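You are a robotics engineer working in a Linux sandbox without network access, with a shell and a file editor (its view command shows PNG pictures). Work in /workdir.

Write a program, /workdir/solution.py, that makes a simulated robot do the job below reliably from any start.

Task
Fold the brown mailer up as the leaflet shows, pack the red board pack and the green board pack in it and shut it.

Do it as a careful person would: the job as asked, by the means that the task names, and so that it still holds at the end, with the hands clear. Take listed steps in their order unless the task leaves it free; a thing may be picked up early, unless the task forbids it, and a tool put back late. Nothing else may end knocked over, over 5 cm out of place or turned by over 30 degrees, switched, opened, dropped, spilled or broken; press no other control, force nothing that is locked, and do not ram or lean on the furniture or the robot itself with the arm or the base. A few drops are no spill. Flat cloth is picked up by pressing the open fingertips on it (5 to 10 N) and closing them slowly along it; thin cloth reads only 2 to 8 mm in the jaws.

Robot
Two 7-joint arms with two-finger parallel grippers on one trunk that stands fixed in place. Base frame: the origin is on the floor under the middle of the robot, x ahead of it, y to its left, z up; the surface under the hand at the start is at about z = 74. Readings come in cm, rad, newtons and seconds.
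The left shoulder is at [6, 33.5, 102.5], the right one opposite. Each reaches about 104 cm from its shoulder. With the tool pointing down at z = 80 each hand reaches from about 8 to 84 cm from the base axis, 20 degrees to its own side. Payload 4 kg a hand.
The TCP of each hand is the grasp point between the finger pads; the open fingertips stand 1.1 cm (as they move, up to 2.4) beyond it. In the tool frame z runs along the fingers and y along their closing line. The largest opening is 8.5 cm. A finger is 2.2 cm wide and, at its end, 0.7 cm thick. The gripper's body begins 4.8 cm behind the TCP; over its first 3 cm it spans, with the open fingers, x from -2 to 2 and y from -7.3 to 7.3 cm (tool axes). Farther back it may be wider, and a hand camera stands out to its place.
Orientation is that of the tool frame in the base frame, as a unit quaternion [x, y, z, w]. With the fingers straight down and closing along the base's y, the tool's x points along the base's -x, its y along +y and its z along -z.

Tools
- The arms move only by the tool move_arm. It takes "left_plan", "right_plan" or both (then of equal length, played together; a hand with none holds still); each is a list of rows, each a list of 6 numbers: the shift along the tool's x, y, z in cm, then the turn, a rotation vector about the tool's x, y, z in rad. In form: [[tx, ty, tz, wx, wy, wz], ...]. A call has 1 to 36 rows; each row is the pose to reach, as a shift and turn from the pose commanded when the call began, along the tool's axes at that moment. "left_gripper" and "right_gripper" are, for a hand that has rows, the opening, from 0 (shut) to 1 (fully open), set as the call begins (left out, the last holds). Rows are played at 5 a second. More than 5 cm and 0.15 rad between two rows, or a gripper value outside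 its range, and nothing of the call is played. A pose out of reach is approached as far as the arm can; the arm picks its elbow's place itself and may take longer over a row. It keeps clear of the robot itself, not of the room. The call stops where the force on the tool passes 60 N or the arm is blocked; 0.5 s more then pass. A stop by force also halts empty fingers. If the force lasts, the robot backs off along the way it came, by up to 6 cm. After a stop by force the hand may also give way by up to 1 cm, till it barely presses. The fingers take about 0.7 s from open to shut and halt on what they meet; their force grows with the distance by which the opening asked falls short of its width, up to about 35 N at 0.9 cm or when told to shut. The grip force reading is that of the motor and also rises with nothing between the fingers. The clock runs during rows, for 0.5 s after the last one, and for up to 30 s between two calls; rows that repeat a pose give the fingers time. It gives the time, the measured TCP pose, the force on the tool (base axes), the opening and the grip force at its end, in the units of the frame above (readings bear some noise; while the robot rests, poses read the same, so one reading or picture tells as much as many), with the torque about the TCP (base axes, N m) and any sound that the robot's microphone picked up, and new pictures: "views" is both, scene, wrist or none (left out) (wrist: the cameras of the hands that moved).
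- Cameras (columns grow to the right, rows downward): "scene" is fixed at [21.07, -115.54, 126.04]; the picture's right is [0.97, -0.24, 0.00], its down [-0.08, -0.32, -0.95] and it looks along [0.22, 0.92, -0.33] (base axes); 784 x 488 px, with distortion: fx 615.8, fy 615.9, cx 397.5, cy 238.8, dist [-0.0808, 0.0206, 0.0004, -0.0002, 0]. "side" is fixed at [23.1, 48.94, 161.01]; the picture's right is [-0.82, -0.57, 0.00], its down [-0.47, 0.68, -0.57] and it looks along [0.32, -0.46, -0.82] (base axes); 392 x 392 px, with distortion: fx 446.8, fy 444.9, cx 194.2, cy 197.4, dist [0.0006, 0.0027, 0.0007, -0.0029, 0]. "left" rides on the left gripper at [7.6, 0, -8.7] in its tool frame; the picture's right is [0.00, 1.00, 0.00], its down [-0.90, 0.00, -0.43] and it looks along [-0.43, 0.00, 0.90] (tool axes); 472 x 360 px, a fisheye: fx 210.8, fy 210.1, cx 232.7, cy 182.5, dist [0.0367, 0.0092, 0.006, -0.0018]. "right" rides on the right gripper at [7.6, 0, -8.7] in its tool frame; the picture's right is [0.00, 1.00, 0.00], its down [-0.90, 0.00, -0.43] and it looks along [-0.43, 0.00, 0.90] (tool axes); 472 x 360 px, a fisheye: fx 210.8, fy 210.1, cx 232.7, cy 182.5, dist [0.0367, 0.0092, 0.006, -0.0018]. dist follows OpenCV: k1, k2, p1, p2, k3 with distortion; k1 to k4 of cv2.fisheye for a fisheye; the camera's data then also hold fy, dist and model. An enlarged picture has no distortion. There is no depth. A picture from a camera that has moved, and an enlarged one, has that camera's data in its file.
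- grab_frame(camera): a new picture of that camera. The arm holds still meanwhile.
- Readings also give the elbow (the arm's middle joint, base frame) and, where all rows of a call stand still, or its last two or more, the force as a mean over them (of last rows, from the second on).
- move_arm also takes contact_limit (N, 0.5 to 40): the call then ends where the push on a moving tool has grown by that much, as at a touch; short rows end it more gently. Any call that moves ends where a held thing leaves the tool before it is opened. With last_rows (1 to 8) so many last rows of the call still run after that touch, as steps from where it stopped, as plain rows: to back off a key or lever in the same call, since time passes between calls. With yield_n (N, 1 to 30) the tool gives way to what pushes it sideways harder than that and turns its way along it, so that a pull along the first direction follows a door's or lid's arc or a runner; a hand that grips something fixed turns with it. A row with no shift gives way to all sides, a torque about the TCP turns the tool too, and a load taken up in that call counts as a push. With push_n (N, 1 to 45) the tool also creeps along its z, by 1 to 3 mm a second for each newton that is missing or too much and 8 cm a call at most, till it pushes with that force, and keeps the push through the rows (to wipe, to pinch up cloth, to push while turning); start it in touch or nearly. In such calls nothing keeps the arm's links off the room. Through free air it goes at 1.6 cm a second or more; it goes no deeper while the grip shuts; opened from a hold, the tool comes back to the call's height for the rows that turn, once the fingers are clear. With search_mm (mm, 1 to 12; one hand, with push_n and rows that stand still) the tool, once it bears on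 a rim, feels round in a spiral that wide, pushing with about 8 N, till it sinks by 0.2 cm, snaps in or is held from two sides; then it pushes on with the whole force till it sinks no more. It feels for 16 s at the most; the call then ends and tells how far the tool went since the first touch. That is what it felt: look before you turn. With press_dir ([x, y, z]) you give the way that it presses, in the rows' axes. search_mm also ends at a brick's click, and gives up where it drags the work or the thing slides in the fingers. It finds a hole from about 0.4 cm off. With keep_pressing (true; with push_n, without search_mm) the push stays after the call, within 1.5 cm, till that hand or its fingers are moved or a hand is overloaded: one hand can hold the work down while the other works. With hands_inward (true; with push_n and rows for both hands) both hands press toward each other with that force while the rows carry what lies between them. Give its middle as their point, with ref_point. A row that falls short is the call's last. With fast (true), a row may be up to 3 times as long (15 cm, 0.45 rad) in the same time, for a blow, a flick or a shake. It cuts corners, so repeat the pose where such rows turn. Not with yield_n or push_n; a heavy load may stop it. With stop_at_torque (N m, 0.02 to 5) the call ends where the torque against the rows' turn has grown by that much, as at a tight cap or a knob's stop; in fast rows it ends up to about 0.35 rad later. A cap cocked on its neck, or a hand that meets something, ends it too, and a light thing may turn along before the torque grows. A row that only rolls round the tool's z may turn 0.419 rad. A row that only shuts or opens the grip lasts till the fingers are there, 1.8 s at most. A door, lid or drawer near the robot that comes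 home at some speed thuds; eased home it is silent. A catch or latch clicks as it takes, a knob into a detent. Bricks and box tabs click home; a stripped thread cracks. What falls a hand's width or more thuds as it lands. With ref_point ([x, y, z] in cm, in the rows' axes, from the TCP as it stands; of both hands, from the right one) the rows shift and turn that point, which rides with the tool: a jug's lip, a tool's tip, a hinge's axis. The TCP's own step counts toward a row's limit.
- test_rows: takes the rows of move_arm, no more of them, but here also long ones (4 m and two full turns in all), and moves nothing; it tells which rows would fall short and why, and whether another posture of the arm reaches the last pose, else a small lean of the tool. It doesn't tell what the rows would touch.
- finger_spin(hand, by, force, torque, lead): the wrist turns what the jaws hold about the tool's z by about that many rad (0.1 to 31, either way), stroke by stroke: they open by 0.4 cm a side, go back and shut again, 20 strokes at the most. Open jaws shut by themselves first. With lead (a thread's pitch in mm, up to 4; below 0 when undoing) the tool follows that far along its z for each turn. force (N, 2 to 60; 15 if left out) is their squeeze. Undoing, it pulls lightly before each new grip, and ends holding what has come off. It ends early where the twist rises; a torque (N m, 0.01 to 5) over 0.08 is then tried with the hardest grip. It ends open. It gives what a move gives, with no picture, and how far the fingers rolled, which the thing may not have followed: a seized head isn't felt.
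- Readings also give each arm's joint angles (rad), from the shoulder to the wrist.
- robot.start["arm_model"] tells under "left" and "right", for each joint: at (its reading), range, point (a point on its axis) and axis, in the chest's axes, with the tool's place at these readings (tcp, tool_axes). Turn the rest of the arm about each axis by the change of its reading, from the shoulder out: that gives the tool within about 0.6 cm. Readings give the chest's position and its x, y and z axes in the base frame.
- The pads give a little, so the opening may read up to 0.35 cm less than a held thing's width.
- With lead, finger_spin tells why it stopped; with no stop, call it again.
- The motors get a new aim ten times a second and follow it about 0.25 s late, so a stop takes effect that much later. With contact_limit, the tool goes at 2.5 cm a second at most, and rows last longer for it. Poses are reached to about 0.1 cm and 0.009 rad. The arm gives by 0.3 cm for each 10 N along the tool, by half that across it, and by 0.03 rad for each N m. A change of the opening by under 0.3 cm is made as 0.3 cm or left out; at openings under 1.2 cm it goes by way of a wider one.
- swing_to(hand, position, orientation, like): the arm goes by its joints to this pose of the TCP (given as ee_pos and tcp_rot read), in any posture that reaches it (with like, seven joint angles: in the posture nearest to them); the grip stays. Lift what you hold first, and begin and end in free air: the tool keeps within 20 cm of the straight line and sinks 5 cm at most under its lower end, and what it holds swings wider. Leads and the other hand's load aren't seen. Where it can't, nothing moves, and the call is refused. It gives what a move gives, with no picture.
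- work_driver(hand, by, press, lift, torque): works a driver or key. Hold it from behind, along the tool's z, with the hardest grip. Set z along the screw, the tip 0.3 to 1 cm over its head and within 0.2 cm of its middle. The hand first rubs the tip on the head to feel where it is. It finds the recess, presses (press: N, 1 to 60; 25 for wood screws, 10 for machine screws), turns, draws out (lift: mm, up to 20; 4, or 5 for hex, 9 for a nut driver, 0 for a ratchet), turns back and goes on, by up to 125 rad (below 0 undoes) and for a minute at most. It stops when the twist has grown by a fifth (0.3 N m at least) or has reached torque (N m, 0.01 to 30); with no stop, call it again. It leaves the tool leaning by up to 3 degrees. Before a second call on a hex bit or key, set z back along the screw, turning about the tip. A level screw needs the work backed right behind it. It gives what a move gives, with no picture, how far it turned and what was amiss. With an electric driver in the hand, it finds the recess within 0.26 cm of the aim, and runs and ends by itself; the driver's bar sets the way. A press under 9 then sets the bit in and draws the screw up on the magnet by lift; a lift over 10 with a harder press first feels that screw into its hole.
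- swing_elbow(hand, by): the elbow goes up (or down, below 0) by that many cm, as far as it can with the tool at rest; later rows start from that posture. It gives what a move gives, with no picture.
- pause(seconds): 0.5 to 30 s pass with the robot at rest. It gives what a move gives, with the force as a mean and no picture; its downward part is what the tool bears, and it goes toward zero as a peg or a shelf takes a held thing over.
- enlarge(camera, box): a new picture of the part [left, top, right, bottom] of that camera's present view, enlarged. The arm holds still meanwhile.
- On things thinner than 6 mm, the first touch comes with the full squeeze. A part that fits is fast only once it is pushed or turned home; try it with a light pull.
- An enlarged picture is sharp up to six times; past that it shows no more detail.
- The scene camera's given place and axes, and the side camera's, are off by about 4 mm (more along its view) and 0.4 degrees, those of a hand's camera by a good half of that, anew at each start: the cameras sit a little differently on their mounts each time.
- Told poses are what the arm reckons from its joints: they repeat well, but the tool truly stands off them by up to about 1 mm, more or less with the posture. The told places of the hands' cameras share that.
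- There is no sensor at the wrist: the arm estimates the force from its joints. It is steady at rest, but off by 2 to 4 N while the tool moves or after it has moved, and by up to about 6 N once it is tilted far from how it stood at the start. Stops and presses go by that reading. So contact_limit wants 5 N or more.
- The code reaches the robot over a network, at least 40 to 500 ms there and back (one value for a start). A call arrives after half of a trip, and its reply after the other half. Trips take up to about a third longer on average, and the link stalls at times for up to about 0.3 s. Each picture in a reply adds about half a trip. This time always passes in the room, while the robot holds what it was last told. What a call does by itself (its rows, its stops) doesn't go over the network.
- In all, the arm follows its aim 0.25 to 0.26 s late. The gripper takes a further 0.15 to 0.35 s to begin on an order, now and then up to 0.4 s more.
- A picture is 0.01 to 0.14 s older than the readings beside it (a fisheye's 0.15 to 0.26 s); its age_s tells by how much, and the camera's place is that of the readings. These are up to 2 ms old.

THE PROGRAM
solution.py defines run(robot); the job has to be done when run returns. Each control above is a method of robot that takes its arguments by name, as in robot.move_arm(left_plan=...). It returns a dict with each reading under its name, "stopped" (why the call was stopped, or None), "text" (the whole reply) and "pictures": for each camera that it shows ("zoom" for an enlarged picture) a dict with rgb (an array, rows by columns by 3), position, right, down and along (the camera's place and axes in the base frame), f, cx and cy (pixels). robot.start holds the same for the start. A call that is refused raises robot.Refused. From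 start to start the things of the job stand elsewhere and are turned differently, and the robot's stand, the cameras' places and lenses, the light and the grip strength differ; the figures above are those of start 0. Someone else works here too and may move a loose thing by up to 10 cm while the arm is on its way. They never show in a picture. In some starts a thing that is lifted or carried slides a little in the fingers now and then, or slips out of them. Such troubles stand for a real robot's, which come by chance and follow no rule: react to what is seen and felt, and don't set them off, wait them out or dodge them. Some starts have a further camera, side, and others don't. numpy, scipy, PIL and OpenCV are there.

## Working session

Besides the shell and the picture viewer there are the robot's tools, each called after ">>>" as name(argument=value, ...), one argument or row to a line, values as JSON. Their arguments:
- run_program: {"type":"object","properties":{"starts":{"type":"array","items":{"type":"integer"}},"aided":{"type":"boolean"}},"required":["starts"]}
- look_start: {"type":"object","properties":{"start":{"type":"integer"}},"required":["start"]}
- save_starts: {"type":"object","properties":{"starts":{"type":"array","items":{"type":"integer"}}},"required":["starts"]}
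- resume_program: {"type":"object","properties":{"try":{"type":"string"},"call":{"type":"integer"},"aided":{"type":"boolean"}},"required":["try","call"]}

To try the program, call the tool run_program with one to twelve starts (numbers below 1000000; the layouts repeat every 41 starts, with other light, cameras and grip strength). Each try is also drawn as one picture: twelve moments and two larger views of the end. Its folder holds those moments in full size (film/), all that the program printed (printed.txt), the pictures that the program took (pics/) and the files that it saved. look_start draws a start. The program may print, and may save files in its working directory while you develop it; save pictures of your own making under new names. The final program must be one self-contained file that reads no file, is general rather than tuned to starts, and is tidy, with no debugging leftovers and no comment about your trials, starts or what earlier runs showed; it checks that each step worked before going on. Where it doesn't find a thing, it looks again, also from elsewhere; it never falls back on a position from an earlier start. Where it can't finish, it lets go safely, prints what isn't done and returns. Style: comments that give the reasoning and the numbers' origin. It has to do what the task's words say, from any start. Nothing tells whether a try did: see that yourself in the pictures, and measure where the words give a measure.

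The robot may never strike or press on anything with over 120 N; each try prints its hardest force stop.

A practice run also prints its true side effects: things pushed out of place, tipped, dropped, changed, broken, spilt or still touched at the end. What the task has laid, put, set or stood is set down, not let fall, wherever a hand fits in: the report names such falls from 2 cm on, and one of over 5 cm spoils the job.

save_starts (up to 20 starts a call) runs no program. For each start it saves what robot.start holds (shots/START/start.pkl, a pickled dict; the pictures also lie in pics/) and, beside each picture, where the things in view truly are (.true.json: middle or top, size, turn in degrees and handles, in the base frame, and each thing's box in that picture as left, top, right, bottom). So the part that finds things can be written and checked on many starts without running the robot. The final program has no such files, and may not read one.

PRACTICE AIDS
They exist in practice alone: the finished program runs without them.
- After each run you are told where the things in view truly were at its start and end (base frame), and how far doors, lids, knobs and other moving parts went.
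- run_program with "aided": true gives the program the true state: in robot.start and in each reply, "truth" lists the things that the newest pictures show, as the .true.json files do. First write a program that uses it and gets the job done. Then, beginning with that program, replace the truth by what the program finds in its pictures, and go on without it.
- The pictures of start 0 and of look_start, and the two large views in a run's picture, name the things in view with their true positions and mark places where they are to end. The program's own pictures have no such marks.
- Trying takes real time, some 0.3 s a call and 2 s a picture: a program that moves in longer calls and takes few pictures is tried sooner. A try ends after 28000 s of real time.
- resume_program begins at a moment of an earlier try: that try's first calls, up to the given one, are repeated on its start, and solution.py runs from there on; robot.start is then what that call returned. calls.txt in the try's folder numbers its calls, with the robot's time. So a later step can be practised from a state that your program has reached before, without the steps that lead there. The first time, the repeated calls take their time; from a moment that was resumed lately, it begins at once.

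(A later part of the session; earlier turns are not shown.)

```bash
cd /workdir; sed -n 400,743p src/job.py
```

```text
                np.interp(angles, [-25, 45, 140], [1.4, 1.85, 1.2]),
                np.interp(angles, [25, 65, 110, 140], [37, 31, 18, 12]),
                np.interp(angles, [-25, 0, 65, 90], [-6, -6, 20, 24] if end > 0 else [14, 12, 3, 3]))]
            if end == ends[0]:
                self.travel({holder: raised(hold, 1.5), hand: backed(sweep[0], 2)}, 7.5, grip={hand: 0, holder: 0})
                self.press(holder, hold)
            else:
                self.travel({hand: backed(sweep[0], 2)}, 7.5)
            self.go(hand, sweep[0], step=2.5)
            self.go(hand, *sweep[1:], hold=16, step=1.5)
            seat = [box.pose([8.6 * s, v * end, z], [4 * s, -26 if end > 0 else 3], -90, [1.1 * end, 0, 2.4])
                    for v, z in ((4.3, 6.2), (4.2, 4.55), (3.0, 4.3), (3.0, 6.2))]
            self.go(hand, sweep[7], sweep[5], raised(sweep[5], 4.5), seat[0], step=1.5)
            self.go(hand, *seat[1:3], step=0.45, hold=2)
            self.go(hand, seat[3])

    def side_wall(self, s):
        box = self.box
        holder, hold = self.hold_base(s)
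        hand = OTHER[holder]
        crease = box.sub([8.84 * s, -0.8, 0], 90 - 90 * s)
        spin, aside = -90 * s, -6 * s

        def outer(x, z, lean, gap):
            """The inner edge of the outer finger's tip at (x, z)."""
            return crease.pose([x, 0, z], [lean, aside], spin, [0, gap / 2 * sin(spin), tip_length(gap)])

        def chain(a, d, reach=5.12, deep=0.9):
            x, z = reach * heading(a) + deep * heading(d)
            return crease.pose([x, 0, z + CARD / 2], [90 - d, aside], spin)

        self.travel({holder: raised(hold, 1.5)}, 8, grip={holder: 0})
        self.press(holder, hold, 28)
        if self.bench.folds['top', s] < 45:
            self.travel({hand: crease.pose([12.5, 0, 4], [0, aside], 0)}, 7, grip={hand: 0})
            if not self.flap_is_up(s):
                self.flick(hand, crease.sub([5.17, 0, 0], 0), 4.54, 0, aside)
            self.grip_flap(hand, crease.sub([5.17, 0, 0], 0), spin)
            self.go(hand, chain(2, 75), chain(2, 95), step=0.7)
            self.pinch(hand)
            self.go(hand, *[chain(bearing([x, z]), d, np.hypot(x, z)) for x, z, d in ((4.9, 0.35, 100), (4.6, 0.5, 104), (4.3, 0.5, 108), (4.05, 0.45, 111), (3.85, 0.2, 114), (3.8, -0.1, 116), (3.85, -0.4, 116))])
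            self.robot.pause(seconds=5)
            self.go(hand, *[chain(a, d, 4.7, 0.4) for a, d in ((10, 108), (20, 110), (35, 115))], step=1)
            self.go(hand, *[chain(a, 115, 4.7, 0.4) for a in (50, 62, 75)], step=1, hold=8)
            loose = chain(45, 112, 4.75, 0.4)
            self.go(hand, chain(60, 115, 4.7, 0.4), loose, step=1)
            self.go(hand, loose, grip=1.3, hold=2)
            self.go(hand, backed(chain(45, 108), 4.6), outer(7, 9, 30, 1.2), outer(8, 4, 55, 1.2), step=2)
        else:
            self.travel({hand: outer(8, 4, 55, 1.2)}, 9, grip={hand: 1.2})
        self.go(hand, outer(7.5, 1.2, 55, 4.3), grip=4.3, hold=2)
        self.go(hand, outer(4, 1.3, 55, 4.3), outer(3, 1.8, 55, 4.3), outer(2, 2.8, 55, 4.3), outer(0.4, 3.6, 50, 4.3), step=1)
        self.go(hand, outer(0.3, 3.6, 15, 4.3), outer(0.25, 2.6, 8, 4.3), step=0.5, swing=0.09)
        for gap, z in ((3.5, 2.0), (2.7, 0.35), (2.0, 0.35), (1.3, 0.45)):
            self.go(hand, outer(0.15, z, gap, gap), grip=gap, step=0.5, hold=1)
        self.go(hand, outer(0.1, 0.45, 0, 0.65), outer(0.1, 0.45, 0, 0.65), outer(0.1, 0.7, 0, 0.65), grip=0, hold=2)
        self.go(hand, outer(0.1, 0.3, 0, 0.65))
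        self.go(hand, self.arms.pose[hand], grip=2.5, hold=2)
        self.go(hand, raised(self.arms.pose[hand], 6))
        self.robot.log('CLICKS', self.arms.clicks)

    def pack_pose(self, pack, grasp, lift):
        """A grasp is the hand's turn against the pack and its lean about the closing line."""
        spin, lean = grasp
        return pack.sub([0, 0, 0], spin).pose([0.4, 0, 0.3 + 1.1 * abs(sin(lean)) + lift], [lean, 0], 0, [0, 0, tip_length(5)])

    def choose_grasp(self, colour, grasps):
        pack = self.bench.packs[colour]
        hand = 'left' if pack.origin[1] > self.box.origin[1] / 2 else 'right'
        tops = self.bench.obstacles(colour)

        def margin(grasp):
            pose = self.pack_pose(pack, grasp, 0)
            return min(room(arm_shape(hand, pose, 7.5), tops), ease(hand, pose), 1.5)

        def effort(grasp):
            return abs(wrap(pack.yaw + grasp[0])) / 300 + abs(grasp[1] - PACK_LEAN) / 100 + 0.8 * (grasp[0] % 180 == 0)

        grasp = max(grasps, key=lambda grasp: margin(grasp) - effort(grasp))
        return hand, grasp, margin(grasp)

    def take_pack(self, colour, hand, grasp):
        pack = self.bench.packs[colour]
        width = PACK[int(grasp[0] % 180 == 0)]
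        play = 1 if self.inside(colour) else 2.5
        self.travel({hand: self.pack_pose(pack, grasp, 4.5)}, 8, grip={hand: min(width + play, FULL_OPEN)})
        for shift, lift in ((2, 2.5), (0.7, None)):
            found = self.bench.find_pack([self.bench.view(hand)], colour)
            was, pack = pack, self.bench.packs[colour]
            if not found or np.linalg.norm(pack.origin - was.origin) > shift or abs(pack.yaw - was.yaw) > 15:
                raise Trouble(f'the {colour} pack is not where it was')
            if lift:
                self.go(hand, self.pack_pose(pack, grasp, lift), step=1.5, hold=2)
        self.go(hand, self.pack_pose(pack, grasp, 0), step=0.5, contact_limit=12)
        self.go(hand, self.pack_pose(pack, grasp, 0), grip=width - 1, hold=3)
        if abs(self.arms.opening(hand) - width) > 0.4:
            raise Trouble(f'the {colour} pack is not between the fingers')
        drawn = Frame([min(pack.origin[0], self.bench.foot - 7), *pack.origin[1:]], pack.yaw)
        self.go(hand, self.pack_pose(pack, grasp, 1.2), self.pack_pose(drawn, grasp, 1.2), step=2.5, carrying=True)

    def set_pack_down(self, hand, place, grasp):
        goal = self.pack_pose(place, grasp, 0)
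        above = raised(goal, min(2.5, self.arms.pose[hand][0][2] - goal[0][2]))
        self.arms.move({hand: [above, goal]}, step=0.45, carrying=True, contact_limit=12)
        if self.arms.pose[hand][0][2] > goal[0][2] + 1.7:
            return False
        self.go(hand, self.arms.pose[hand], grip=self.arms.grip[hand] + 1.6, hold=2)
        self.go(hand, raised(goal, 2.5), step=1.5)
        return True

    def work_area(self):
        """The distance of each cell from where the blank and the low hands will pass."""
        frames = [self.box] if self.at_workplace() else self.turning_path()
        folds = self.bench.folds

        def lane(length):
            return [(0, -4, 0), (length, -4, 0), (length, 3, 0), (0, 3, 0)]

        moving = mailer_shape(folds) + [lane(22), lane(-22)] * int(folds['front'] < 60)
        loops = [frame.at(loop) for frame in frames for loop in moving]
        loops += [frames[-1].at(lane(27 * s)) for s in (1, -1) if folds['outer', s] < 80]
        return ndimage.distance_transform_edt(1 - footprint(loops)) * CELL

    def well_placed(self, colour):
        cell = tuple(np.round((self.bench.packs[colour].origin[:2] - GRID[0, 0]) / CELL).astype(int))
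        spare = 0 if self.bench.folds['front'] > 60 or self.tries[f'parking the {colour} pack'] else 0.7
        return self.inside(colour) or min(self.work_area()[cell] - 4.2, self.choose_grasp(colour, PACKING_GRASPS)[2]) > spare

    def park(self, colour):
        bench = self.bench
        hand, grasp, _ = self.choose_grasp(colour, list(itertools.product((90, -90, 0, 180), (15, 0, -15, 30, -30))))
        pack = bench.packs[colour]
        other = next(p for c, p in bench.packs.items() if c != colour)
        margin = np.min([self.work_area() - 6, ndimage.distance_transform_edt(bench.free) * CELL - 5,
                         bench.foot - 9 - GRID[..., 0], GRID[..., 0] - 32, SIDE[hand] * GRID[..., 1],
                         59 - np.linalg.norm(GRID - shoulder(hand)[:2], axis=2),
                         np.linalg.norm(GRID - other.origin[:2], axis=2) - 14], axis=0)
        score = np.minimum(margin, 0.5) - 0.02 * np.linalg.norm(GRID - pack.origin[:2], axis=2)
        place = Frame([*GRID.reshape(-1, 2)[score.argmax()], TABLE], pack.yaw)
        self.robot.log('PARK', colour, hand, grasp, place.origin, margin.flat[score.argmax()])
        self.take_pack(colour, hand, grasp)
        self.go(hand, self.pack_pose(place, grasp, 1.2), step=2.5, carrying=True)
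        if not self.set_pack_down(hand, place, grasp):
            raise Trouble(f'the {colour} pack does not reach the table')
        bench.packs[colour] = place

    def inside(self, colour):
        return self.bench.folds['front'] > 60 and (abs(self.box.local(self.bench.packs[colour].origin)[:2]) < [8.8, 5.6]).all()

    def packed(self, colour):
        corners = self.box.local(self.bench.packs[colour].at(block_shape(PACK)[0]))
        aside = abs(corners[:, 0].mean()) > 2.3 or all(map(self.inside, PACKS))
        return aside and (abs(corners[:, :2] - [0, 0.4]) < [7.4, 5.1]).all()

    def pack(self, colour):
        hand, grasp, _ = self.choose_grasp(colour, PACKING_GRASPS)
        s = SIDE[hand]
        goal = 3.3 * s
        for other in PACKS:
            if other != colour and self.inside(other):
                taken = self.box.local(self.bench.packs[other].origin)[0]
                goal = -np.sign(taken) * np.clip(6.6 - abs(taken), 3.3, 4.2)

        def spot(u, v):
            return self.box.sub([u, v, CARD], -90 - grasp[0])

        was = self.bench.packs[colour]
        stops = [(16 * s, -2.5, 1.2), (14 * s, -2.5, 6.8), (goal, -1.9, 6.8), (goal, -0.9, 4.8)]
        way = [self.pack_pose(spot(u, v), grasp, lift) for u, v, lift in stops]
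        self.take_pack(colour, hand, grasp)
        if not self.inside(colour):
            self.go(hand, *way, step=2.5, carrying=True)
        if not self.set_pack_down(hand, spot(goal, -0.2), grasp):
            self.go(hand, *way[::-1], self.pack_pose(was, grasp, 1.2), step=2.5, carrying=True)
            self.set_pack_down(hand, was, grasp)
            raise Trouble(f'the {colour} pack does not reach the bottom of the box')
        self.go(hand, self.pack_pose(spot(goal, -1.5), grasp, 5.5), self.pack_pose(spot(4 * s, -5), grasp, 9), step=2.5)
        self.bench.packs[colour] = spot(goal, -0.2)

    def hold_wall(self, s):
        """The hand of the other side grips the finished wall there."""
        holder = HAND_AT[-s]
        hold = self.box.pose([-8.6 * s, -2.6, 2], [0, -15], -90)
        self.travel({holder: raised(hold, 4.5)}, 8, grip={holder: 2.4})
        self.confirm(holder)
        self.go(holder, hold, step=1.5)
        self.go(holder, hold, grip=0, hold=3)
        return holder, hold

    def let_wall_go(self, holder, hold):
        self.go(holder, hold, grip=2.2, hold=2)
        self.go(holder, raised(hold, 5), step=1.5)

    def wing(self, s):
        box = self.box
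        hand = HAND_AT[s]

        def fork(w, z=12.2):
            radial = np.array([s * cos(w), -sin(w)])
            return box.pose([*([8 * s, 5.8] + 2.5 * radial), z], 12 * radial, bearing(radial))

        def slot(u, gap, z=12.7):
            return box.pose([u * s, 6.2, z], [0, 0], 90 - 90 * s, [0, -gap / 2 * s, tip_length(gap)])

        now = self.bench.folds['wing', s]
        if now < 45:
            first = fork(now)
            self.travel({hand: (first[0] + 5 * np.append(heading(box.yaw + 90 - (90 + now) * s), 0), first[1])}, 12, grip={hand: 4.5})
            self.go(hand, first, step=1.5)
            self.go(hand, first, grip=0.6, hold=2)
            self.go(hand, *[fork(w) for w in range(15, 121, 15) if w > now], hold=6)
            self.go(hand, fork(100), fork(80), fork(62))
            self.go(hand, fork(62), grip=2.6, hold=1)
            self.go(hand, fork(62, 16), step=2)
        self.travel({hand: slot(12.5, 2.6)}, 16, grip={hand: 2.6})
        self.go(hand, slot(6, 2.6), step=0.7)
        self.go(hand, slot(6, 2.6), slot(6, 1.9), grip=1.3, hold=14)
        self.go(hand, slot(6, 2.6), grip=2.6, hold=2)
        self.go(hand, slot(12, 2.6), step=1.5)

    def tuck_flap(self, s):
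        box = self.box
        hand = HAND_AT[s]

        def pinch(lid, bend, d=1.9):
            flap = np.array([0, -sin(lid + bend), cos(lid + bend)])
            out = np.array([s, 0, 0])
            z, x = -unit(flap + out), unit(flap - out)
            axes = box.axes @ np.column_stack([x, np.cross(z, x), z])
            return box.at([0, 5.8 - 11.02 * sin(lid), 4.73 + 11.02 * cos(lid)] + d * flap) - 2.4 * axes[:, 2], axes

        now = self.bench.folds['tuck']
        self.travel({hand: pinch(-2, now, 6.5)}, 22, grip={hand: 7})
        self.go(hand, pinch(-2, now), step=1.5)
        self.go(hand, pinch(-2, now), grip=0.6, hold=3)
        self.go(hand, pinch(-12, 30), pinch(-22, 65), pinch(-25, 100), step=1, hold=10)
        self.go(hand, pinch(-10, 75), pinch(8, 52), step=1)
        self.go(hand, pinch(8, 52), grip=3.5, hold=2)
        self.go(hand, pinch(8, 52, 7), step=1.5)

    def close(self, s):
        box = self.box
        hand = HAND_AT[s]
        holder = OTHER[hand]
        gap = 5.0

        def cradle(lid, bend, d=2.6):
            b = -d * cos(bend) + np.sqrt(gap**2 - (d * sin(bend))**2)
            corner = np.array([5.8, 4.73]) + 11.02 * heading(90 + lid)
            front = corner + d * heading(90 + lid + bend) + 0.08 * heading(lid + bend)
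            back = corner - b * heading(90 + lid) + 0.08 * heading(lid)
            lean = min(-bearing(back - front), 40)
            return box.pose([2.8 * s, *front], [0, lean], 90 - 90 * s, [0, gap / 2 * s, tip_length(gap)])

        hold = box.pose([-8.92 * s, -2.5, 4.85], [-28 * s, 0], 90 + 90 * s, [-0.5, 0, 2.4])
        self.travel({holder: raised(hold, 1.5)}, 8, grip={holder: 0})
        self.press(holder, hold, 14)
        self.travel({hand: backed(cradle(-12, 52), 2)}, 22, grip={hand: gap})
        self.go(hand, cradle(-12, 52))
        self.go(hand, *[cradle(*a) for a in ((0, 54), (12, 60), (24, 68), (36, 80), (46, 94), (55, 106), (62, 107))], step=0.8)
        self.go(hand, cradle(69, 106), cradle(74, 105), step=0.5)
        last = box.pose([2.8 * s, -1.8, 4.5], [0, 3], 90 - 90 * s, [0, -gap / 2 * s, tip_length(gap)])
        self.go(hand, raised(last, 1.5), step=0.5)
        self.go(hand, last, step=0.4, hold=8)
        self.go(hand, raised(last, 5), step=1.5)
        self.go(holder, backed(hold, 5), step=1.5)

    def lid_flaps(self, s):
        holder, hold = self.hold_wall(s)
        if self.bench.folds['wing', s] < 90 - SLACK:
            self.wing(s)
        if s < 0 and self.bench.folds['tuck'] < 48 - SLACK:
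            self.tuck_flap(s)
        self.let_wall_go(holder, hold)

    def retreat(self):
        """Lets go of whatever is held or pressed and draws both hands out the way they point."""
        arms = self.arms
        arms.sync()
        for hand in sorted(HANDS, key=lambda h: h == self.holder):
            if arms.pose[hand][0][2] < TABLE + 22:
                arms.move({hand: [arms.pose[hand]]}, grip={hand: arms.opening(hand) + 0.8}, hold=2)
                arms.move({hand: [backed(arms.pose[hand], 5)]}, step=1.5)
                p, axes = arms.pose[hand]
                arms.move({hand: [(p + 5 * UP, attitude([0, 0], lean_and_spin(axes, hand)[2]))]}, step=1.5)

    def succeeds(self, act):
        try:
            act()
        except (Trouble, self.robot.Refused) as trouble:
            self.robot.log('TROUBLE', self.robot.tag, trouble)
            self.box and self.robot.snap(self.box.origin + 3 * UP, half=22)
            self.retreat()
            return False
        return True

    def insist(self, look):
        if not any(self.succeeds(look) for _ in range(3)):
            raise Trouble('the mailer or a pack cannot be found')

    def attempt(self, what, act, hoped=(), wanted=None):
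        self.tries[what] += 1
        if self.tries[what] > TRIES:
            raise Trouble(what)
        self.robot.tag = what.replace(' ', '')[:7]
        self.succeeds(act)
        self.robot.tag = 'look'
        self.insist(partial(self.look, dict(hoped), wanted))

    def arrange(self):
        while True:
            colour = next((colour for colour in PACKS if not self.well_placed(colour)), None)
            if colour:
                self.attempt(f'parking the {colour} pack', partial(self.park, colour), wanted=colour)
            elif self.at_workplace():
                return
            elif self.bench.folds['front'] > 60:
                self.attempt('sliding', self.slide_back)
            else:
                self.attempt('turning', self.turn_blank)

    def achieve(self, what, act, done, hoped=(), wanted=None):
        while not done():
            self.arrange()
            self.attempt(what, act, hoped, wanted)

    def fold(self, what, act, angles, clicks=0):
        clicks += self.arms.clicks
        self.achieve(what, act, hoped=angles, done=lambda: self.arms.clicks >= clicks and all(
            self.bench.folds[crease] >= angle - SLACK for crease, angle in angles.items()))

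    def work(self):
        self.fold('front wall', self.front_wall, {'front': 87})
        self.fold('back wall', self.back_wall, {'back': 87})
        for s in (-1, 1):
            self.fold(f'ears {s}', partial(self.ears, s), {('back ear', s): 90, ('front ear', s): 90})
        for s in (1, -1):
            self.fold(f'side wall {s}', partial(self.side_wall, s), {(part, s): 90 for part in ('outer', 'top', 'inner')},
                      2 * (self.bench.folds['outer', s] < 80))
        self.fold('wing 1', partial(self.lid_flaps, 1), {('wing', 1): 90})
        self.fold('wing -1', partial(self.lid_flaps, -1), {('wing', -1): 90, 'tuck': 48})
        for colour in PACKS * 2:
            self.achieve(f'packing {colour}', partial(self.pack, colour), partial(self.packed, colour), wanted=colour)
        self.achieve('shutting', partial(self.close, 1), lambda: self.bench.folds['lid'] > 85, {'lid': 90, 'tuck': 90})
```

```bash
cd /workdir; cat src/dev.py; cat src/exp.py; cat src/state.py; cat fin; cat sm; cat lg; cat ed.py
```

```text
import json as _json
SHORT={'front wall':'F','back wall':'B','lid':'L','tuck flap':'T','left back ear':'lbe','left front ear':'lfe','right back ear':'rbe','right front ear':'rfe',
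 'left outer wall':'lo','left wall top':'lt','left inner wall':'li','right outer wall':'ro','right wall top':'rt','right inner wall':'ri','left lid wing':'lw','right lid wing':'rw'}
class Dev:
    """Wraps the robot and logs each call."""
    def __init__(s,robot):
        s._r=robot; s.start=robot.start; s.Refused=robot.Refused; s.n=0; s.f=open('log.txt','w'); s.tag=''; s.truth={}
        s.last=robot.start; s.note(robot.start,'start')
    def log(s,*a):
        print(*a,file=s.f); s.f.flush()
    def note(s,r,name):
        T={t['name']:t for t in r.get('truth',[])}; s.truth.update(T)
        line=f"{s.n} {name[:4]} {s.tag} "
        if 'left_ee_pos' in r:
            s.last=r
            for h in HANDS: line+=f"{h[0].upper()}{np.round(r[h+'_ee_pos'],1).tolist()} f{np.round(r[h+'_wrist_force']).astype(int).tolist()} o{r[h+'_opening']} "
            if 'brown mailer' in T: m=T['brown mailer']; line+=f"| {m['centre']} y{m['yaw']:.0f} t{m['tilt']} "
            line+=' '.join(f"{v}{T['brown mailer '+k]['now']:.0f}" for k,v in SHORT.items() if 'brown mailer '+k in T)
            ex=[l for l in r['text'].split('\n') if not l.startswith(('time_s','left_','right_','chest','left joints allow','right joints allow'))]
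            s.log(line.replace(', ',','),*ex)
        with open('truth.jsonl','a') as f: f.write(_json.dumps({'n':s.n,'tag':s.tag,'truth':r.get('truth',[]),'r':{k:v for k,v in r.items() if k.startswith(('left_','right_','time'))}})+'\n')
    def __getattr__(s,name):
        fn=getattr(s._r,name)
        def call(**kw):
            r=fn(**kw); s.n+=1; s.note(r,name); return r
        return call
    def snap(s,P,cam='scene',half=16):
        c=s.cams[cam]; px,_=project(c,np.array([P],float)); x,y=px[0]
        w=c['f']*half/np.linalg.norm(np.array(P)-c['position']); H,W=c['rgb'].shape[:2]; h=w*H/W
        x=np.clip(x,w,W-w); y=np.clip(y,h,H-h)
        return s.enlarge(camera=cam,box=[int(x-w),int(y-h),int(x+w),int(y+h)])
    def expect(s,side=0,**kw):
        L={v:k for k,v in SHORT.items()}
        for k,(a,b) in kw.items():
            k={0:'',1:'r',-1:'l'}[side]+k; t=s.truth.get('brown mailer '+L[k])
            if t and not a<=t['now']<=b: raise Trouble(f"expected {k} in {a,b}: {t['now']}")
    def check(s,B):
        save_state(B)
        if not s.truth: return s.log('SEEN',f'q{B.quality:.2f}',B.box.origin[:2].round(2),round(B.box.yaw,1),' '.join(f'{nm(k)}{v:.0f}' for k,v in B.folds.items() if abs(v)>4))
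        T=Bench(s); set_truth(T)
        s.log('SEEN',s.n,f'q{B.quality:.2f}',(B.box.origin-T.box.origin)[:2].round(2).tolist(),round(wrap(B.box.yaw-T.box.yaw),1),' '.join(f'{nm(k)}{B.folds[k]:.0f}/{v:.0f}' for k,v in T.folds.items() if abs(v-B.folds[k])>(16 if k in EARS else 5)),
              *[f'{c}{d:.1f}' for c in T.packs if (d:=np.linalg.norm(B.packs[c].origin-T.packs[c].origin))>0.5])
    def getcams(s):
        s.cams={}
        for c in ('scene','side'):
            if c in s.start.get('pictures',{}): s.cams[c]=s.start['pictures'][c]
            else:
                try: s.cams[c]=s.grab_frame(camera=c)['pictures'][c]
                except s.Refused: pass

def true_frame(robot):
    T={t['name'][13:]:t for t in robot.last['truth'] if t['name'].startswith('brown mailer')}
    a=[];b=[]
    if '' in T: a.append((0,0)); b.append(T['']['centre'][:2])
    if 'inside' in T: a.append((0,0.4)); b.append(T['inside']['top'][:2])
    for k,p in (('front wall',(0,-5.6)),('back wall',(0,5.62)),('left outer wall',(-8.84,0)),('right outer wall',(8.84,0))):
        if k in T: a.append(p); b.append(T[k]['pivot'][:2])
    for k,p in (('left wall top',(-13.53,0)),('right wall top',(13.53,0)),('left inner wall',(-14.01,0)),('right inner wall',(14.01,0)),('lid',(0,10.3))):
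        if k in T and abs(T[k]['pivot'][2]-74.1)<0.15: a.append(p); b.append(T[k]['pivot'][:2])
    a=np.array(a,float);b=np.array(b,float); ca=a.mean(0);cb=b.mean(0)
    za=(a-ca)@[1,1j]; zb=(b-cb)@[1,1j]; w=(zb*za.conj()).sum()
    if '' in T: w+=30*np.exp(1j*np.radians(T['']['yaw']))
    w/=abs(w); c=cb@[1,1j]-w*(ca@[1,1j])
    return Frame([c.real,c.imag,74],np.degrees(np.angle(w)))

TRUE_NAMES={'front':'front wall','back':'back wall','lid':'lid','tuck':'tuck flap'}
for _s,_n in ((1,'right'),(-1,'left')):
    for _k,_v in (('back ear','back ear'),('front ear','front ear'),('outer','outer wall'),('top','wall top'),('inner','inner wall'),('wing','lid wing')): TRUE_NAMES[_k,_s]=_n+' '+_v
def set_truth(B):
    robot=B.robot; B.box=true_frame(robot)
    for k,n in TRUE_NAMES.items():
        if 'brown mailer '+n in robot.truth: B.folds[k]=robot.truth['brown mailer '+n]['now']
    for c in PACKS:
        t=robot.truth.get(c+' board pack')
        if t: B.packs[c]=Frame([*t['centre'][:2],74],t['yaw'])
def save_state(B):
    import pickle
    d={k:v for k,v in B.__dict__.items() if k!='robot'}; d['box']=(B.box.origin,B.box.yaw); d['packs']={c:(p.origin,p.yaw) for c,p in B.packs.items()}
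    pickle.dump(d,open(f'state{B.robot.n:03d}.pkl','wb'))
def load_state(B):
    import pickle,base64,zlib
    d=pickle.loads(zlib.decompress(base64.b64decode(STATE))); B.__dict__.update(d)
    B.box=Frame(*d['box']); B.packs={c:Frame(*p) for c,p in d['packs'].items()}
def nm(k): return k if isinstance(k,str) else k[0].replace(' ','')+('+' if k[1]>0 else '-')+':'
def run(robot):
    robot=Dev(robot); robot.getcams()
    J=Job(robot); B=J.bench
    try:
        if robot.start['time_s']<1: J.insist(J.survey)
        else: load_state(B); J.look({},None)
        J.work()
        robot.log('DONE',robot.last['time_s'])
    except Trouble as e: robot.log('TROUBLE end',e)
    robot.snap(J.box.origin+3*UP,half=22)
STATE=''
#!/usr/bin/env python3
# fin RUN: true end state (aided runs), troubles, hardest forces
import sys,glob,json,re,numpy as np
for d in sorted(glob.glob('/workdir/runs/%03d_*'%int(sys.argv[1]))):
    T={}; F=[]
    for l in open(d+'/truth.jsonl'):
        j=json.loads(l); T.update({t['name']:t for t in j['truth']})
        F+=[(round(float(np.linalg.norm(j['r'][h+'_wrist_force']))),j['n'],j['tag']) for h in('left','right') if h+'_wrist_force' in j['r']]
    A=[t['now'] for k,t in T.items() if 'now' in t and 'mailer' in k]; out=[d.split('/')[-1]]
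    if A:
        m=T['brown mailer']; a=np.radians(m['yaw']); R=np.array([[np.cos(a),np.sin(a)],[-np.sin(a),np.cos(a)]])
        out+=[len(A),min(A),max(A)]+[(R@(np.array(T[c+' board pack']['centre'][:2])-m['centre'][:2])).round(1).tolist() for c in('red','green')]
    print(*out,max(F),*[l.strip()[:110]+';' for l in open(d+'/log.txt') if l.startswith(('TROUBLE','DONE','INJ'))])
#!/bin/bash
# sm RUN [pattern]: summary lines of each start of a run
for d in /workdir/runs/$(printf %03d $1)_*; do echo "== $d" | sed 's|/workdir/runs/||'; grep -E "^(${2:-TROUBLE|DONE})" $d/log.txt | cut -c1-200 | sed 's/, /,/g' | tr '\n' ';'; echo; tail -3 $d/printed.txt; done
#!/usr/bin/env python3
# lg [run|-] [x] [from] : log with only the changed crease angles
import sys,glob,re,os
os.chdir('/workdir'); a=sys.argv[1:]
d=sorted(glob.glob('runs/*'))[-1] if not a or a[0]=='-' else sorted(glob.glob('runs/*_start'+a[0][1:]))[-1] if a[0][0]=='s' else glob.glob('runs/%03d_start%s'%(int(a[0].split('_')[0]),(a[0]+'_*').split('_')[1]))[0]
pos='x' in a[1:]; tags=[x for x in a[1:] if x!='x']; st={}
for l in open(d+'/log.txt'):
    l=l.rstrip(); m=re.match(r'(\d+) (\w+) (\S*) L(\S+) f(\S+) o(\S+) R(\S+) f(\S+) o(\S+) ?(.*)',l)
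    if not m:
        if not tags or 'TROUBLE' in l or any(t in st.get('tag','') for t in tags): print(l)
        continue
    n,name,tag,lp,lf,lo,rp,rf,ro,rest=m.groups(); out=[n]
    if name!='move': out.append(name)
    if tag!=st.get('tag'): out.append(tag.upper()); st['tag']=tag
    for h,p,f,o in (('L',lp,lf,lo),('R',rp,rf,ro)):
        t=''; F=eval(f)
        if pos and p!=st.get(h+'p'): t+=p; st[h+'p']=p
        if max(abs(x-y) for x,y in zip(F,st.get(h+'f',[0,0,0])))>2: t+='f'+f; st[h+'f']=F
        if abs(float(o)-st.get(h+'o',-1))>0.06: t+='o'+o; st[h+'o']=float(o)
        if t: out.append(h+':'+t)
    m=re.match(r'\| (\S+ y\S+ t\S+) ?(.*)',rest)
    if m:
        if m[1]!=st.get('box'): out.append(m[1].replace(',74.1]',']').replace(' t0','')); st['box']=m[1]
        rest=m[2]
    ws=rest.split()
    while ws and (m:=re.fullmatch(r'([A-Za-z]+)(-?\d+)',ws[0])):
        ws.pop(0)
        if abs(int(m[2])-st.get(m[1],0))>1: out.append(m[0]); st[m[1]]=int(m[2])
    t=re.sub(r'; the commanded pose.*','',' '.join(ws)).replace('the force on the tool changed by as much as was asked','CONTACT')
    if (not tags or any(x in tag for x in tags)) and (len(out)>1 or t) and name!='grab': print(*out,t)
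class Ed:
    def __init__(s,f): s.f='/workdir/src/'+f; s.s=open(s.f).read()
    def swap(s,name,new,until):
        a=s.s.index(name); b=s.s.index(until,a+5) if until else len(s.s); s.s=s.s[:a]+new+s.s[b:]; return s.w()
    def rep(s,a,b,n=1):
        assert s.s.count(a)>=1 and (n==0 or s.s.count(a)==n),(a,s.s.count(a)); s.s=s.s.replace(a,b); return s.w()
    def add(s,t): s.s+=t; return s.w()
    def w(s): open(s.f,'w').write(s.s); return s
```

```bash
cd /workdir; cat /tmp/dry.py | head -60; echo ------; cat /tmp/mc.py | head -80; ls runs | tail -14; ls runs/051_start0 | head -30; head -c 1500 runs/051_start0/calls.txt; python3 -m pyflakes --version; python3 -m pycodestyle --version; nproc
```

```text
import sys,pickle; sys.path.insert(0,'/workdir')
from solution import *
class R:
    start=pickle.load(open('/workdir/shots/0/start.pkl','rb'))
    def log(s,*a): pass
    def pause(s,**k): pass
res={}
for X,Y,W in itertools.product((45.8,56),(-3,3),(86,94)):
  for up in (1,-1):
    J=Job(R()); B=J.bench; B.box=Frame([X,Y,74],W); B.folds['inner',up]=32
    def go(paths,step=4.5,swing=0.14,**k):
        for h,P in J.arms.rows(paths,4.5,0.3).items():
            for p,a in P:
                w=p-31*a[:,2]; d=np.linalg.norm(w-shoulder(h)); m=np.linalg.norm(w[:2]-[-7,0]); j7=abs(lean_and_spin(a,h)[2]-bearing(w-shoulder(h)))
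                r=res.setdefault(name,[99,0,99,0]); r[:]=min(r[0],d),max(r[1],d),min(r[2],m),max(r[3],j7)
                if (d<24.2 or d>73 or m<11 or j7>160) and up==1 and W==86: print(name,h,X,Y,B.box.local(p+2.4*a[:,2]).round(1),lean_and_spin(a,h).round(),round(d,1),round(m,1),round(j7))
            J.arms.pose[h]=P[-1]
    J.go_both=go; J.arms.sync=lambda *a:None; J.pinch=J.confirm=lambda *a:None; J.press=lambda h,p,f=0:go({h:[p]}); J.flick=lambda h,c,w,s,a=0:go({h:[c.pose([w+.8,0,0],[0,a],s)]})
    for name,f in [('front',J.front_wall),('back',J.back_wall)]+[(f'{n}{s}',partial(g,s)) for n,g in (('ears',J.ears),('side',J.side_wall),('flaps',J.lid_flaps),('close',J.close)) for s in (1,-1) if up==1]:
        J.arms.pose={h:J.rest(h) for h in HANDS}; f()
for k,v in res.items(): print(k,np.round(v,1))
------
# Monte-Carlo of the layout logic (parking, turning) on a made-up table
import sys,time,pickle; sys.path.insert(0,'/workdir')
import os; os.environ['OMP_NUM_THREADS']=os.environ['OPENBLAS_NUM_THREADS']='1'
from solution import *
import solution as S
from multiprocessing import Pool
ST=pickle.load(open('/workdir/shots/0/start.pkl','rb'))
class R:
    def __init__(s): s.start=ST; s.out=[]
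    class Refused(Exception): pass
    def log(s,*a): s.out.append(' '.join(str(np.round(x,1).tolist() if isinstance(x,(np.ndarray,float,tuple)) else x) for x in a))
    def snap(s,*a,**k): pass
def make(seed):
    g=np.random.default_rng(seed); J=Job(R()); B=J.bench
    B.edge=g.choice([24,29,34,39,44]); B.foot=B.edge+g.uniform(40,45); yc=g.choice([-10,-5,0,5,10])
    x,y=GRID[...,0],GRID[...,1]; B.free=(x>=B.edge)&(x<B.foot)&(abs(y-yc)<44)
    off=ndimage.distance_transform_edt(~B.free)*CELL
    B.heights=np.where(abs(y-yc)<42,np.clip(1.4*(x-B.foot),0,27),np.minimum(1.4*off,10)*(x>B.edge))
    while True:
        B.box=Frame([g.uniform(max(43,B.edge+14),min(70,B.edge+30)),yc+g.uniform(-11,11),74],g.uniform(-180,180))
        P=B.box.at(np.vstack(mailer_shape({})))
        if P[:,0].max()<B.foot+1 and abs(B.box.origin[1])<17: break
    for c,s in zip(PACKS,(1,-1)):
        while True:
            p=np.array([g.uniform(max(40,B.edge+6),min(79,B.foot-6)),B.box.origin[1]+s*g.uniform(19,42),74])
            if abs(p[1]-yc)<38 and np.linalg.norm(P-p,axis=1).min()>5: break
        B.packs[c]=Frame(p,g.uniform(-90,90))
    return J
def one(seed):
    J=make(seed); B=J.bench; r=J.robot; r.log(seed,B.edge,B.foot,B.box.origin[:2],B.box.yaw,*[np.append(p.origin[:2],p.yaw) for p in B.packs.values()])
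    w=dict(ease=9,clear=9,room=9)
    def move(paths,step=4.5,swing=0.14,grip=None,**k):
        rows=J.arms.rows(paths,4.5,0.3); tops=B.obstacles(); tops=tops[tops[:,0]>B.foot]
        if grip: J.arms.grip.update(grip)
        for i in range(len(next(iter(rows.values())))):
            for h in rows: J.arms.pose[h]=rows[h][i]
            sh={h:arm_shape(h,J.arms.pose[h],J.arms.grip.get(h,0)) for h in HANDS}
            for k,v in (('ease',min(ease(h,J.arms.pose[h]) for h in rows)),('clear',clearance(*sh.values())),('room',min(room(sh[h],tops) for h in rows))):
                if v<w[k]:
                    w[k]=v; w[k+'_at']=(r.tag,[(h[0],J.arms.pose[h][0].round().tolist(),lean_and_spin(J.arms.pose[h][1],h).round().tolist()) for h in rows])
    J.arms.pose={h:J.rest(h) for h in HANDS}
    J.arms.move=move; J.arms.sync=lambda *a:None; J.pinch=lambda *a:None; B.view=lambda h:None; B.find_pack=lambda *a:True
    J.press=lambda h,p,f=0:move({h:[p]}); J.flick=lambda h,c,w,s,a=0:move({h:[c.pose([w+.8,0,0],[0,a],s),c.pose([w-.8,0,3.6],[0,a],s)]})
    J.holds_pack=lambda *a:True
    J.arms.opening=lambda h:J.arms.grip[h]+1
    def reached(paths):
        n=max(map(len,paths.values()))
        for k in range(n):
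            if any(ease(h,p[min(k,len(p)-1)])<-1.2 for h,p in paths.items()): return k
        return n
    J.arms.reached=reached
    def look(*a): J.arms.pose={h:J.rest(h) for h in HANDS}
    J.look=look; J.retreat=lambda:None
    t=time.time()
    try: J.arrange(); ok=True
    except Trouble as e: ok=False
    return seed,ok,dict(J.tries),w,J.flap_is_up(1) and J.flap_is_up(-1),r.out,time.time()-t
if __name__=='__main__':
    a=sys.argv[1:]
    if a and a[0]=='v':
        for s in a[1:]: r=one(int(s)); print(*r[5],r[1:5],sep='\n')
    else:
        res=Pool(min(os.cpu_count(),8)).map(one,range(int(a[0])))
        print('fail',[r[0] for r in res if not r[1]],'trouble',[r[0] for r in res if any('TROUBLE' in l for l in r[5])],'front',[r[0] for r in res if any(l.startswith('PLAN') and l.split()[2]=='0' for l in r[5])],'both',[r[0] for r in res if r[4]])
        print('turns',Counter(r[2].get('turning',0) for r in res),'parks',Counter(sum(v for k,v in r[2].items() if 'park' in k) for r in res),'time',max(r[6] for r in res))
        for k,lim in (('ease',-1.5),('clear',0),('room',0)): print(k,[(r[0],round(float(r[3][k]),1)) for r in res if r[3][k]<lim])
047_start16
047_start18
047_start3
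047_start4
051_start0
051_start10
051_start12
051_start13
051_start15
051_start16
051_start17
051_start19
051_start5
051_start9
calls.txt
film
film.png
log.txt
pics
printed.txt
solution.py
state031.pkl
state047.pkl
state076.pkl
state111.pkl
state134.pkl
state152.pkl
state171.pkl
state191.pkl
state211.pkl
state245.pkl
state279.pkl
state303.pkl
state336.pkl
state353.pkl
state370.pkl
state387.pkl
truth.jsonl
1 1.0 s move_arm
2 11.0 s swing_to
3 12.4 s move_arm
4 22.7 s swing_to
5 25.8 s move_arm
6 26.2 s grab_frame
7 26.9 s grab_frame
8 31.4 s move_arm
9 31.8 s grab_frame
10 32.4 s grab_frame
11 36.5 s move_arm
12 38.6 s move_arm
13 38.9 s grab_frame
14 39.5 s grab_frame
15 44.8 s move_arm
16 48.0 s move_arm
17 51.8 s move_arm
18 52.1 s grab_frame
19 54.1 s move_arm
20 54.5 s grab_frame
21 56.9 s move_arm
22 59.0 s move_arm
23 60.3 s move_arm
24 61.5 s move_arm
25 63.1 s move_arm
26 65.0 s move_arm
27 66.1 s move_arm
28 69.1 s move_arm
29 71.8 s move_arm
30 72.2 s grab_frame
31 72.8 s grab_frame
32 76.0 s move_arm
33 80.8 s move_arm
34 81.2 s grab_frame
35 83.2 s move_arm
36 83.6 s grab_frame
37 86.0 s move_arm
38 88.2 s move_arm
39 89.5 s move_arm
40 90.7 s move_arm
41 92.5 s move_arm
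42 94.3 s move_arm
43 95.6 s move_arm
44 99.7 s move_arm
45 102.8 s move_arm
46 103.1 s grab_frame
47 103.7 s grab_frame
48 107.2 s move_arm
49 109.5 s move_arm
50 109.9 s test_rows
51 110.5 s test_rows
52 115.1 s move_arm
53 116.6 s move_arm
54 117.9 s move_arm
55 118.2 s grab_frame
56 122.7 s move_arm
57 123.8 s move_arm
58 125.0 s move_arm
59 126.7 s move_arm
60 128.6 s move_arm
61 130.3 s move_arm
62 131.5 s move_arm
63 134.8 s move_arm
64 136.2 s move_arm
65 138.7 s move_arm
66 140.9 s move_arm
67 142.2 s move_arm
68 144.3 s move_arm
69 148.5 s move_arm
70 154.4 s move_arm
71 156.3 s move_arm
72 157.4 s move_arm
73 162.1 s move_arm
74 165.2 s move_arm
75 165.6 s grab_frame
76 166.1 s grab_fram2
python3.13: No module named pyflakes
python3.13: No module named pycodestyle
```

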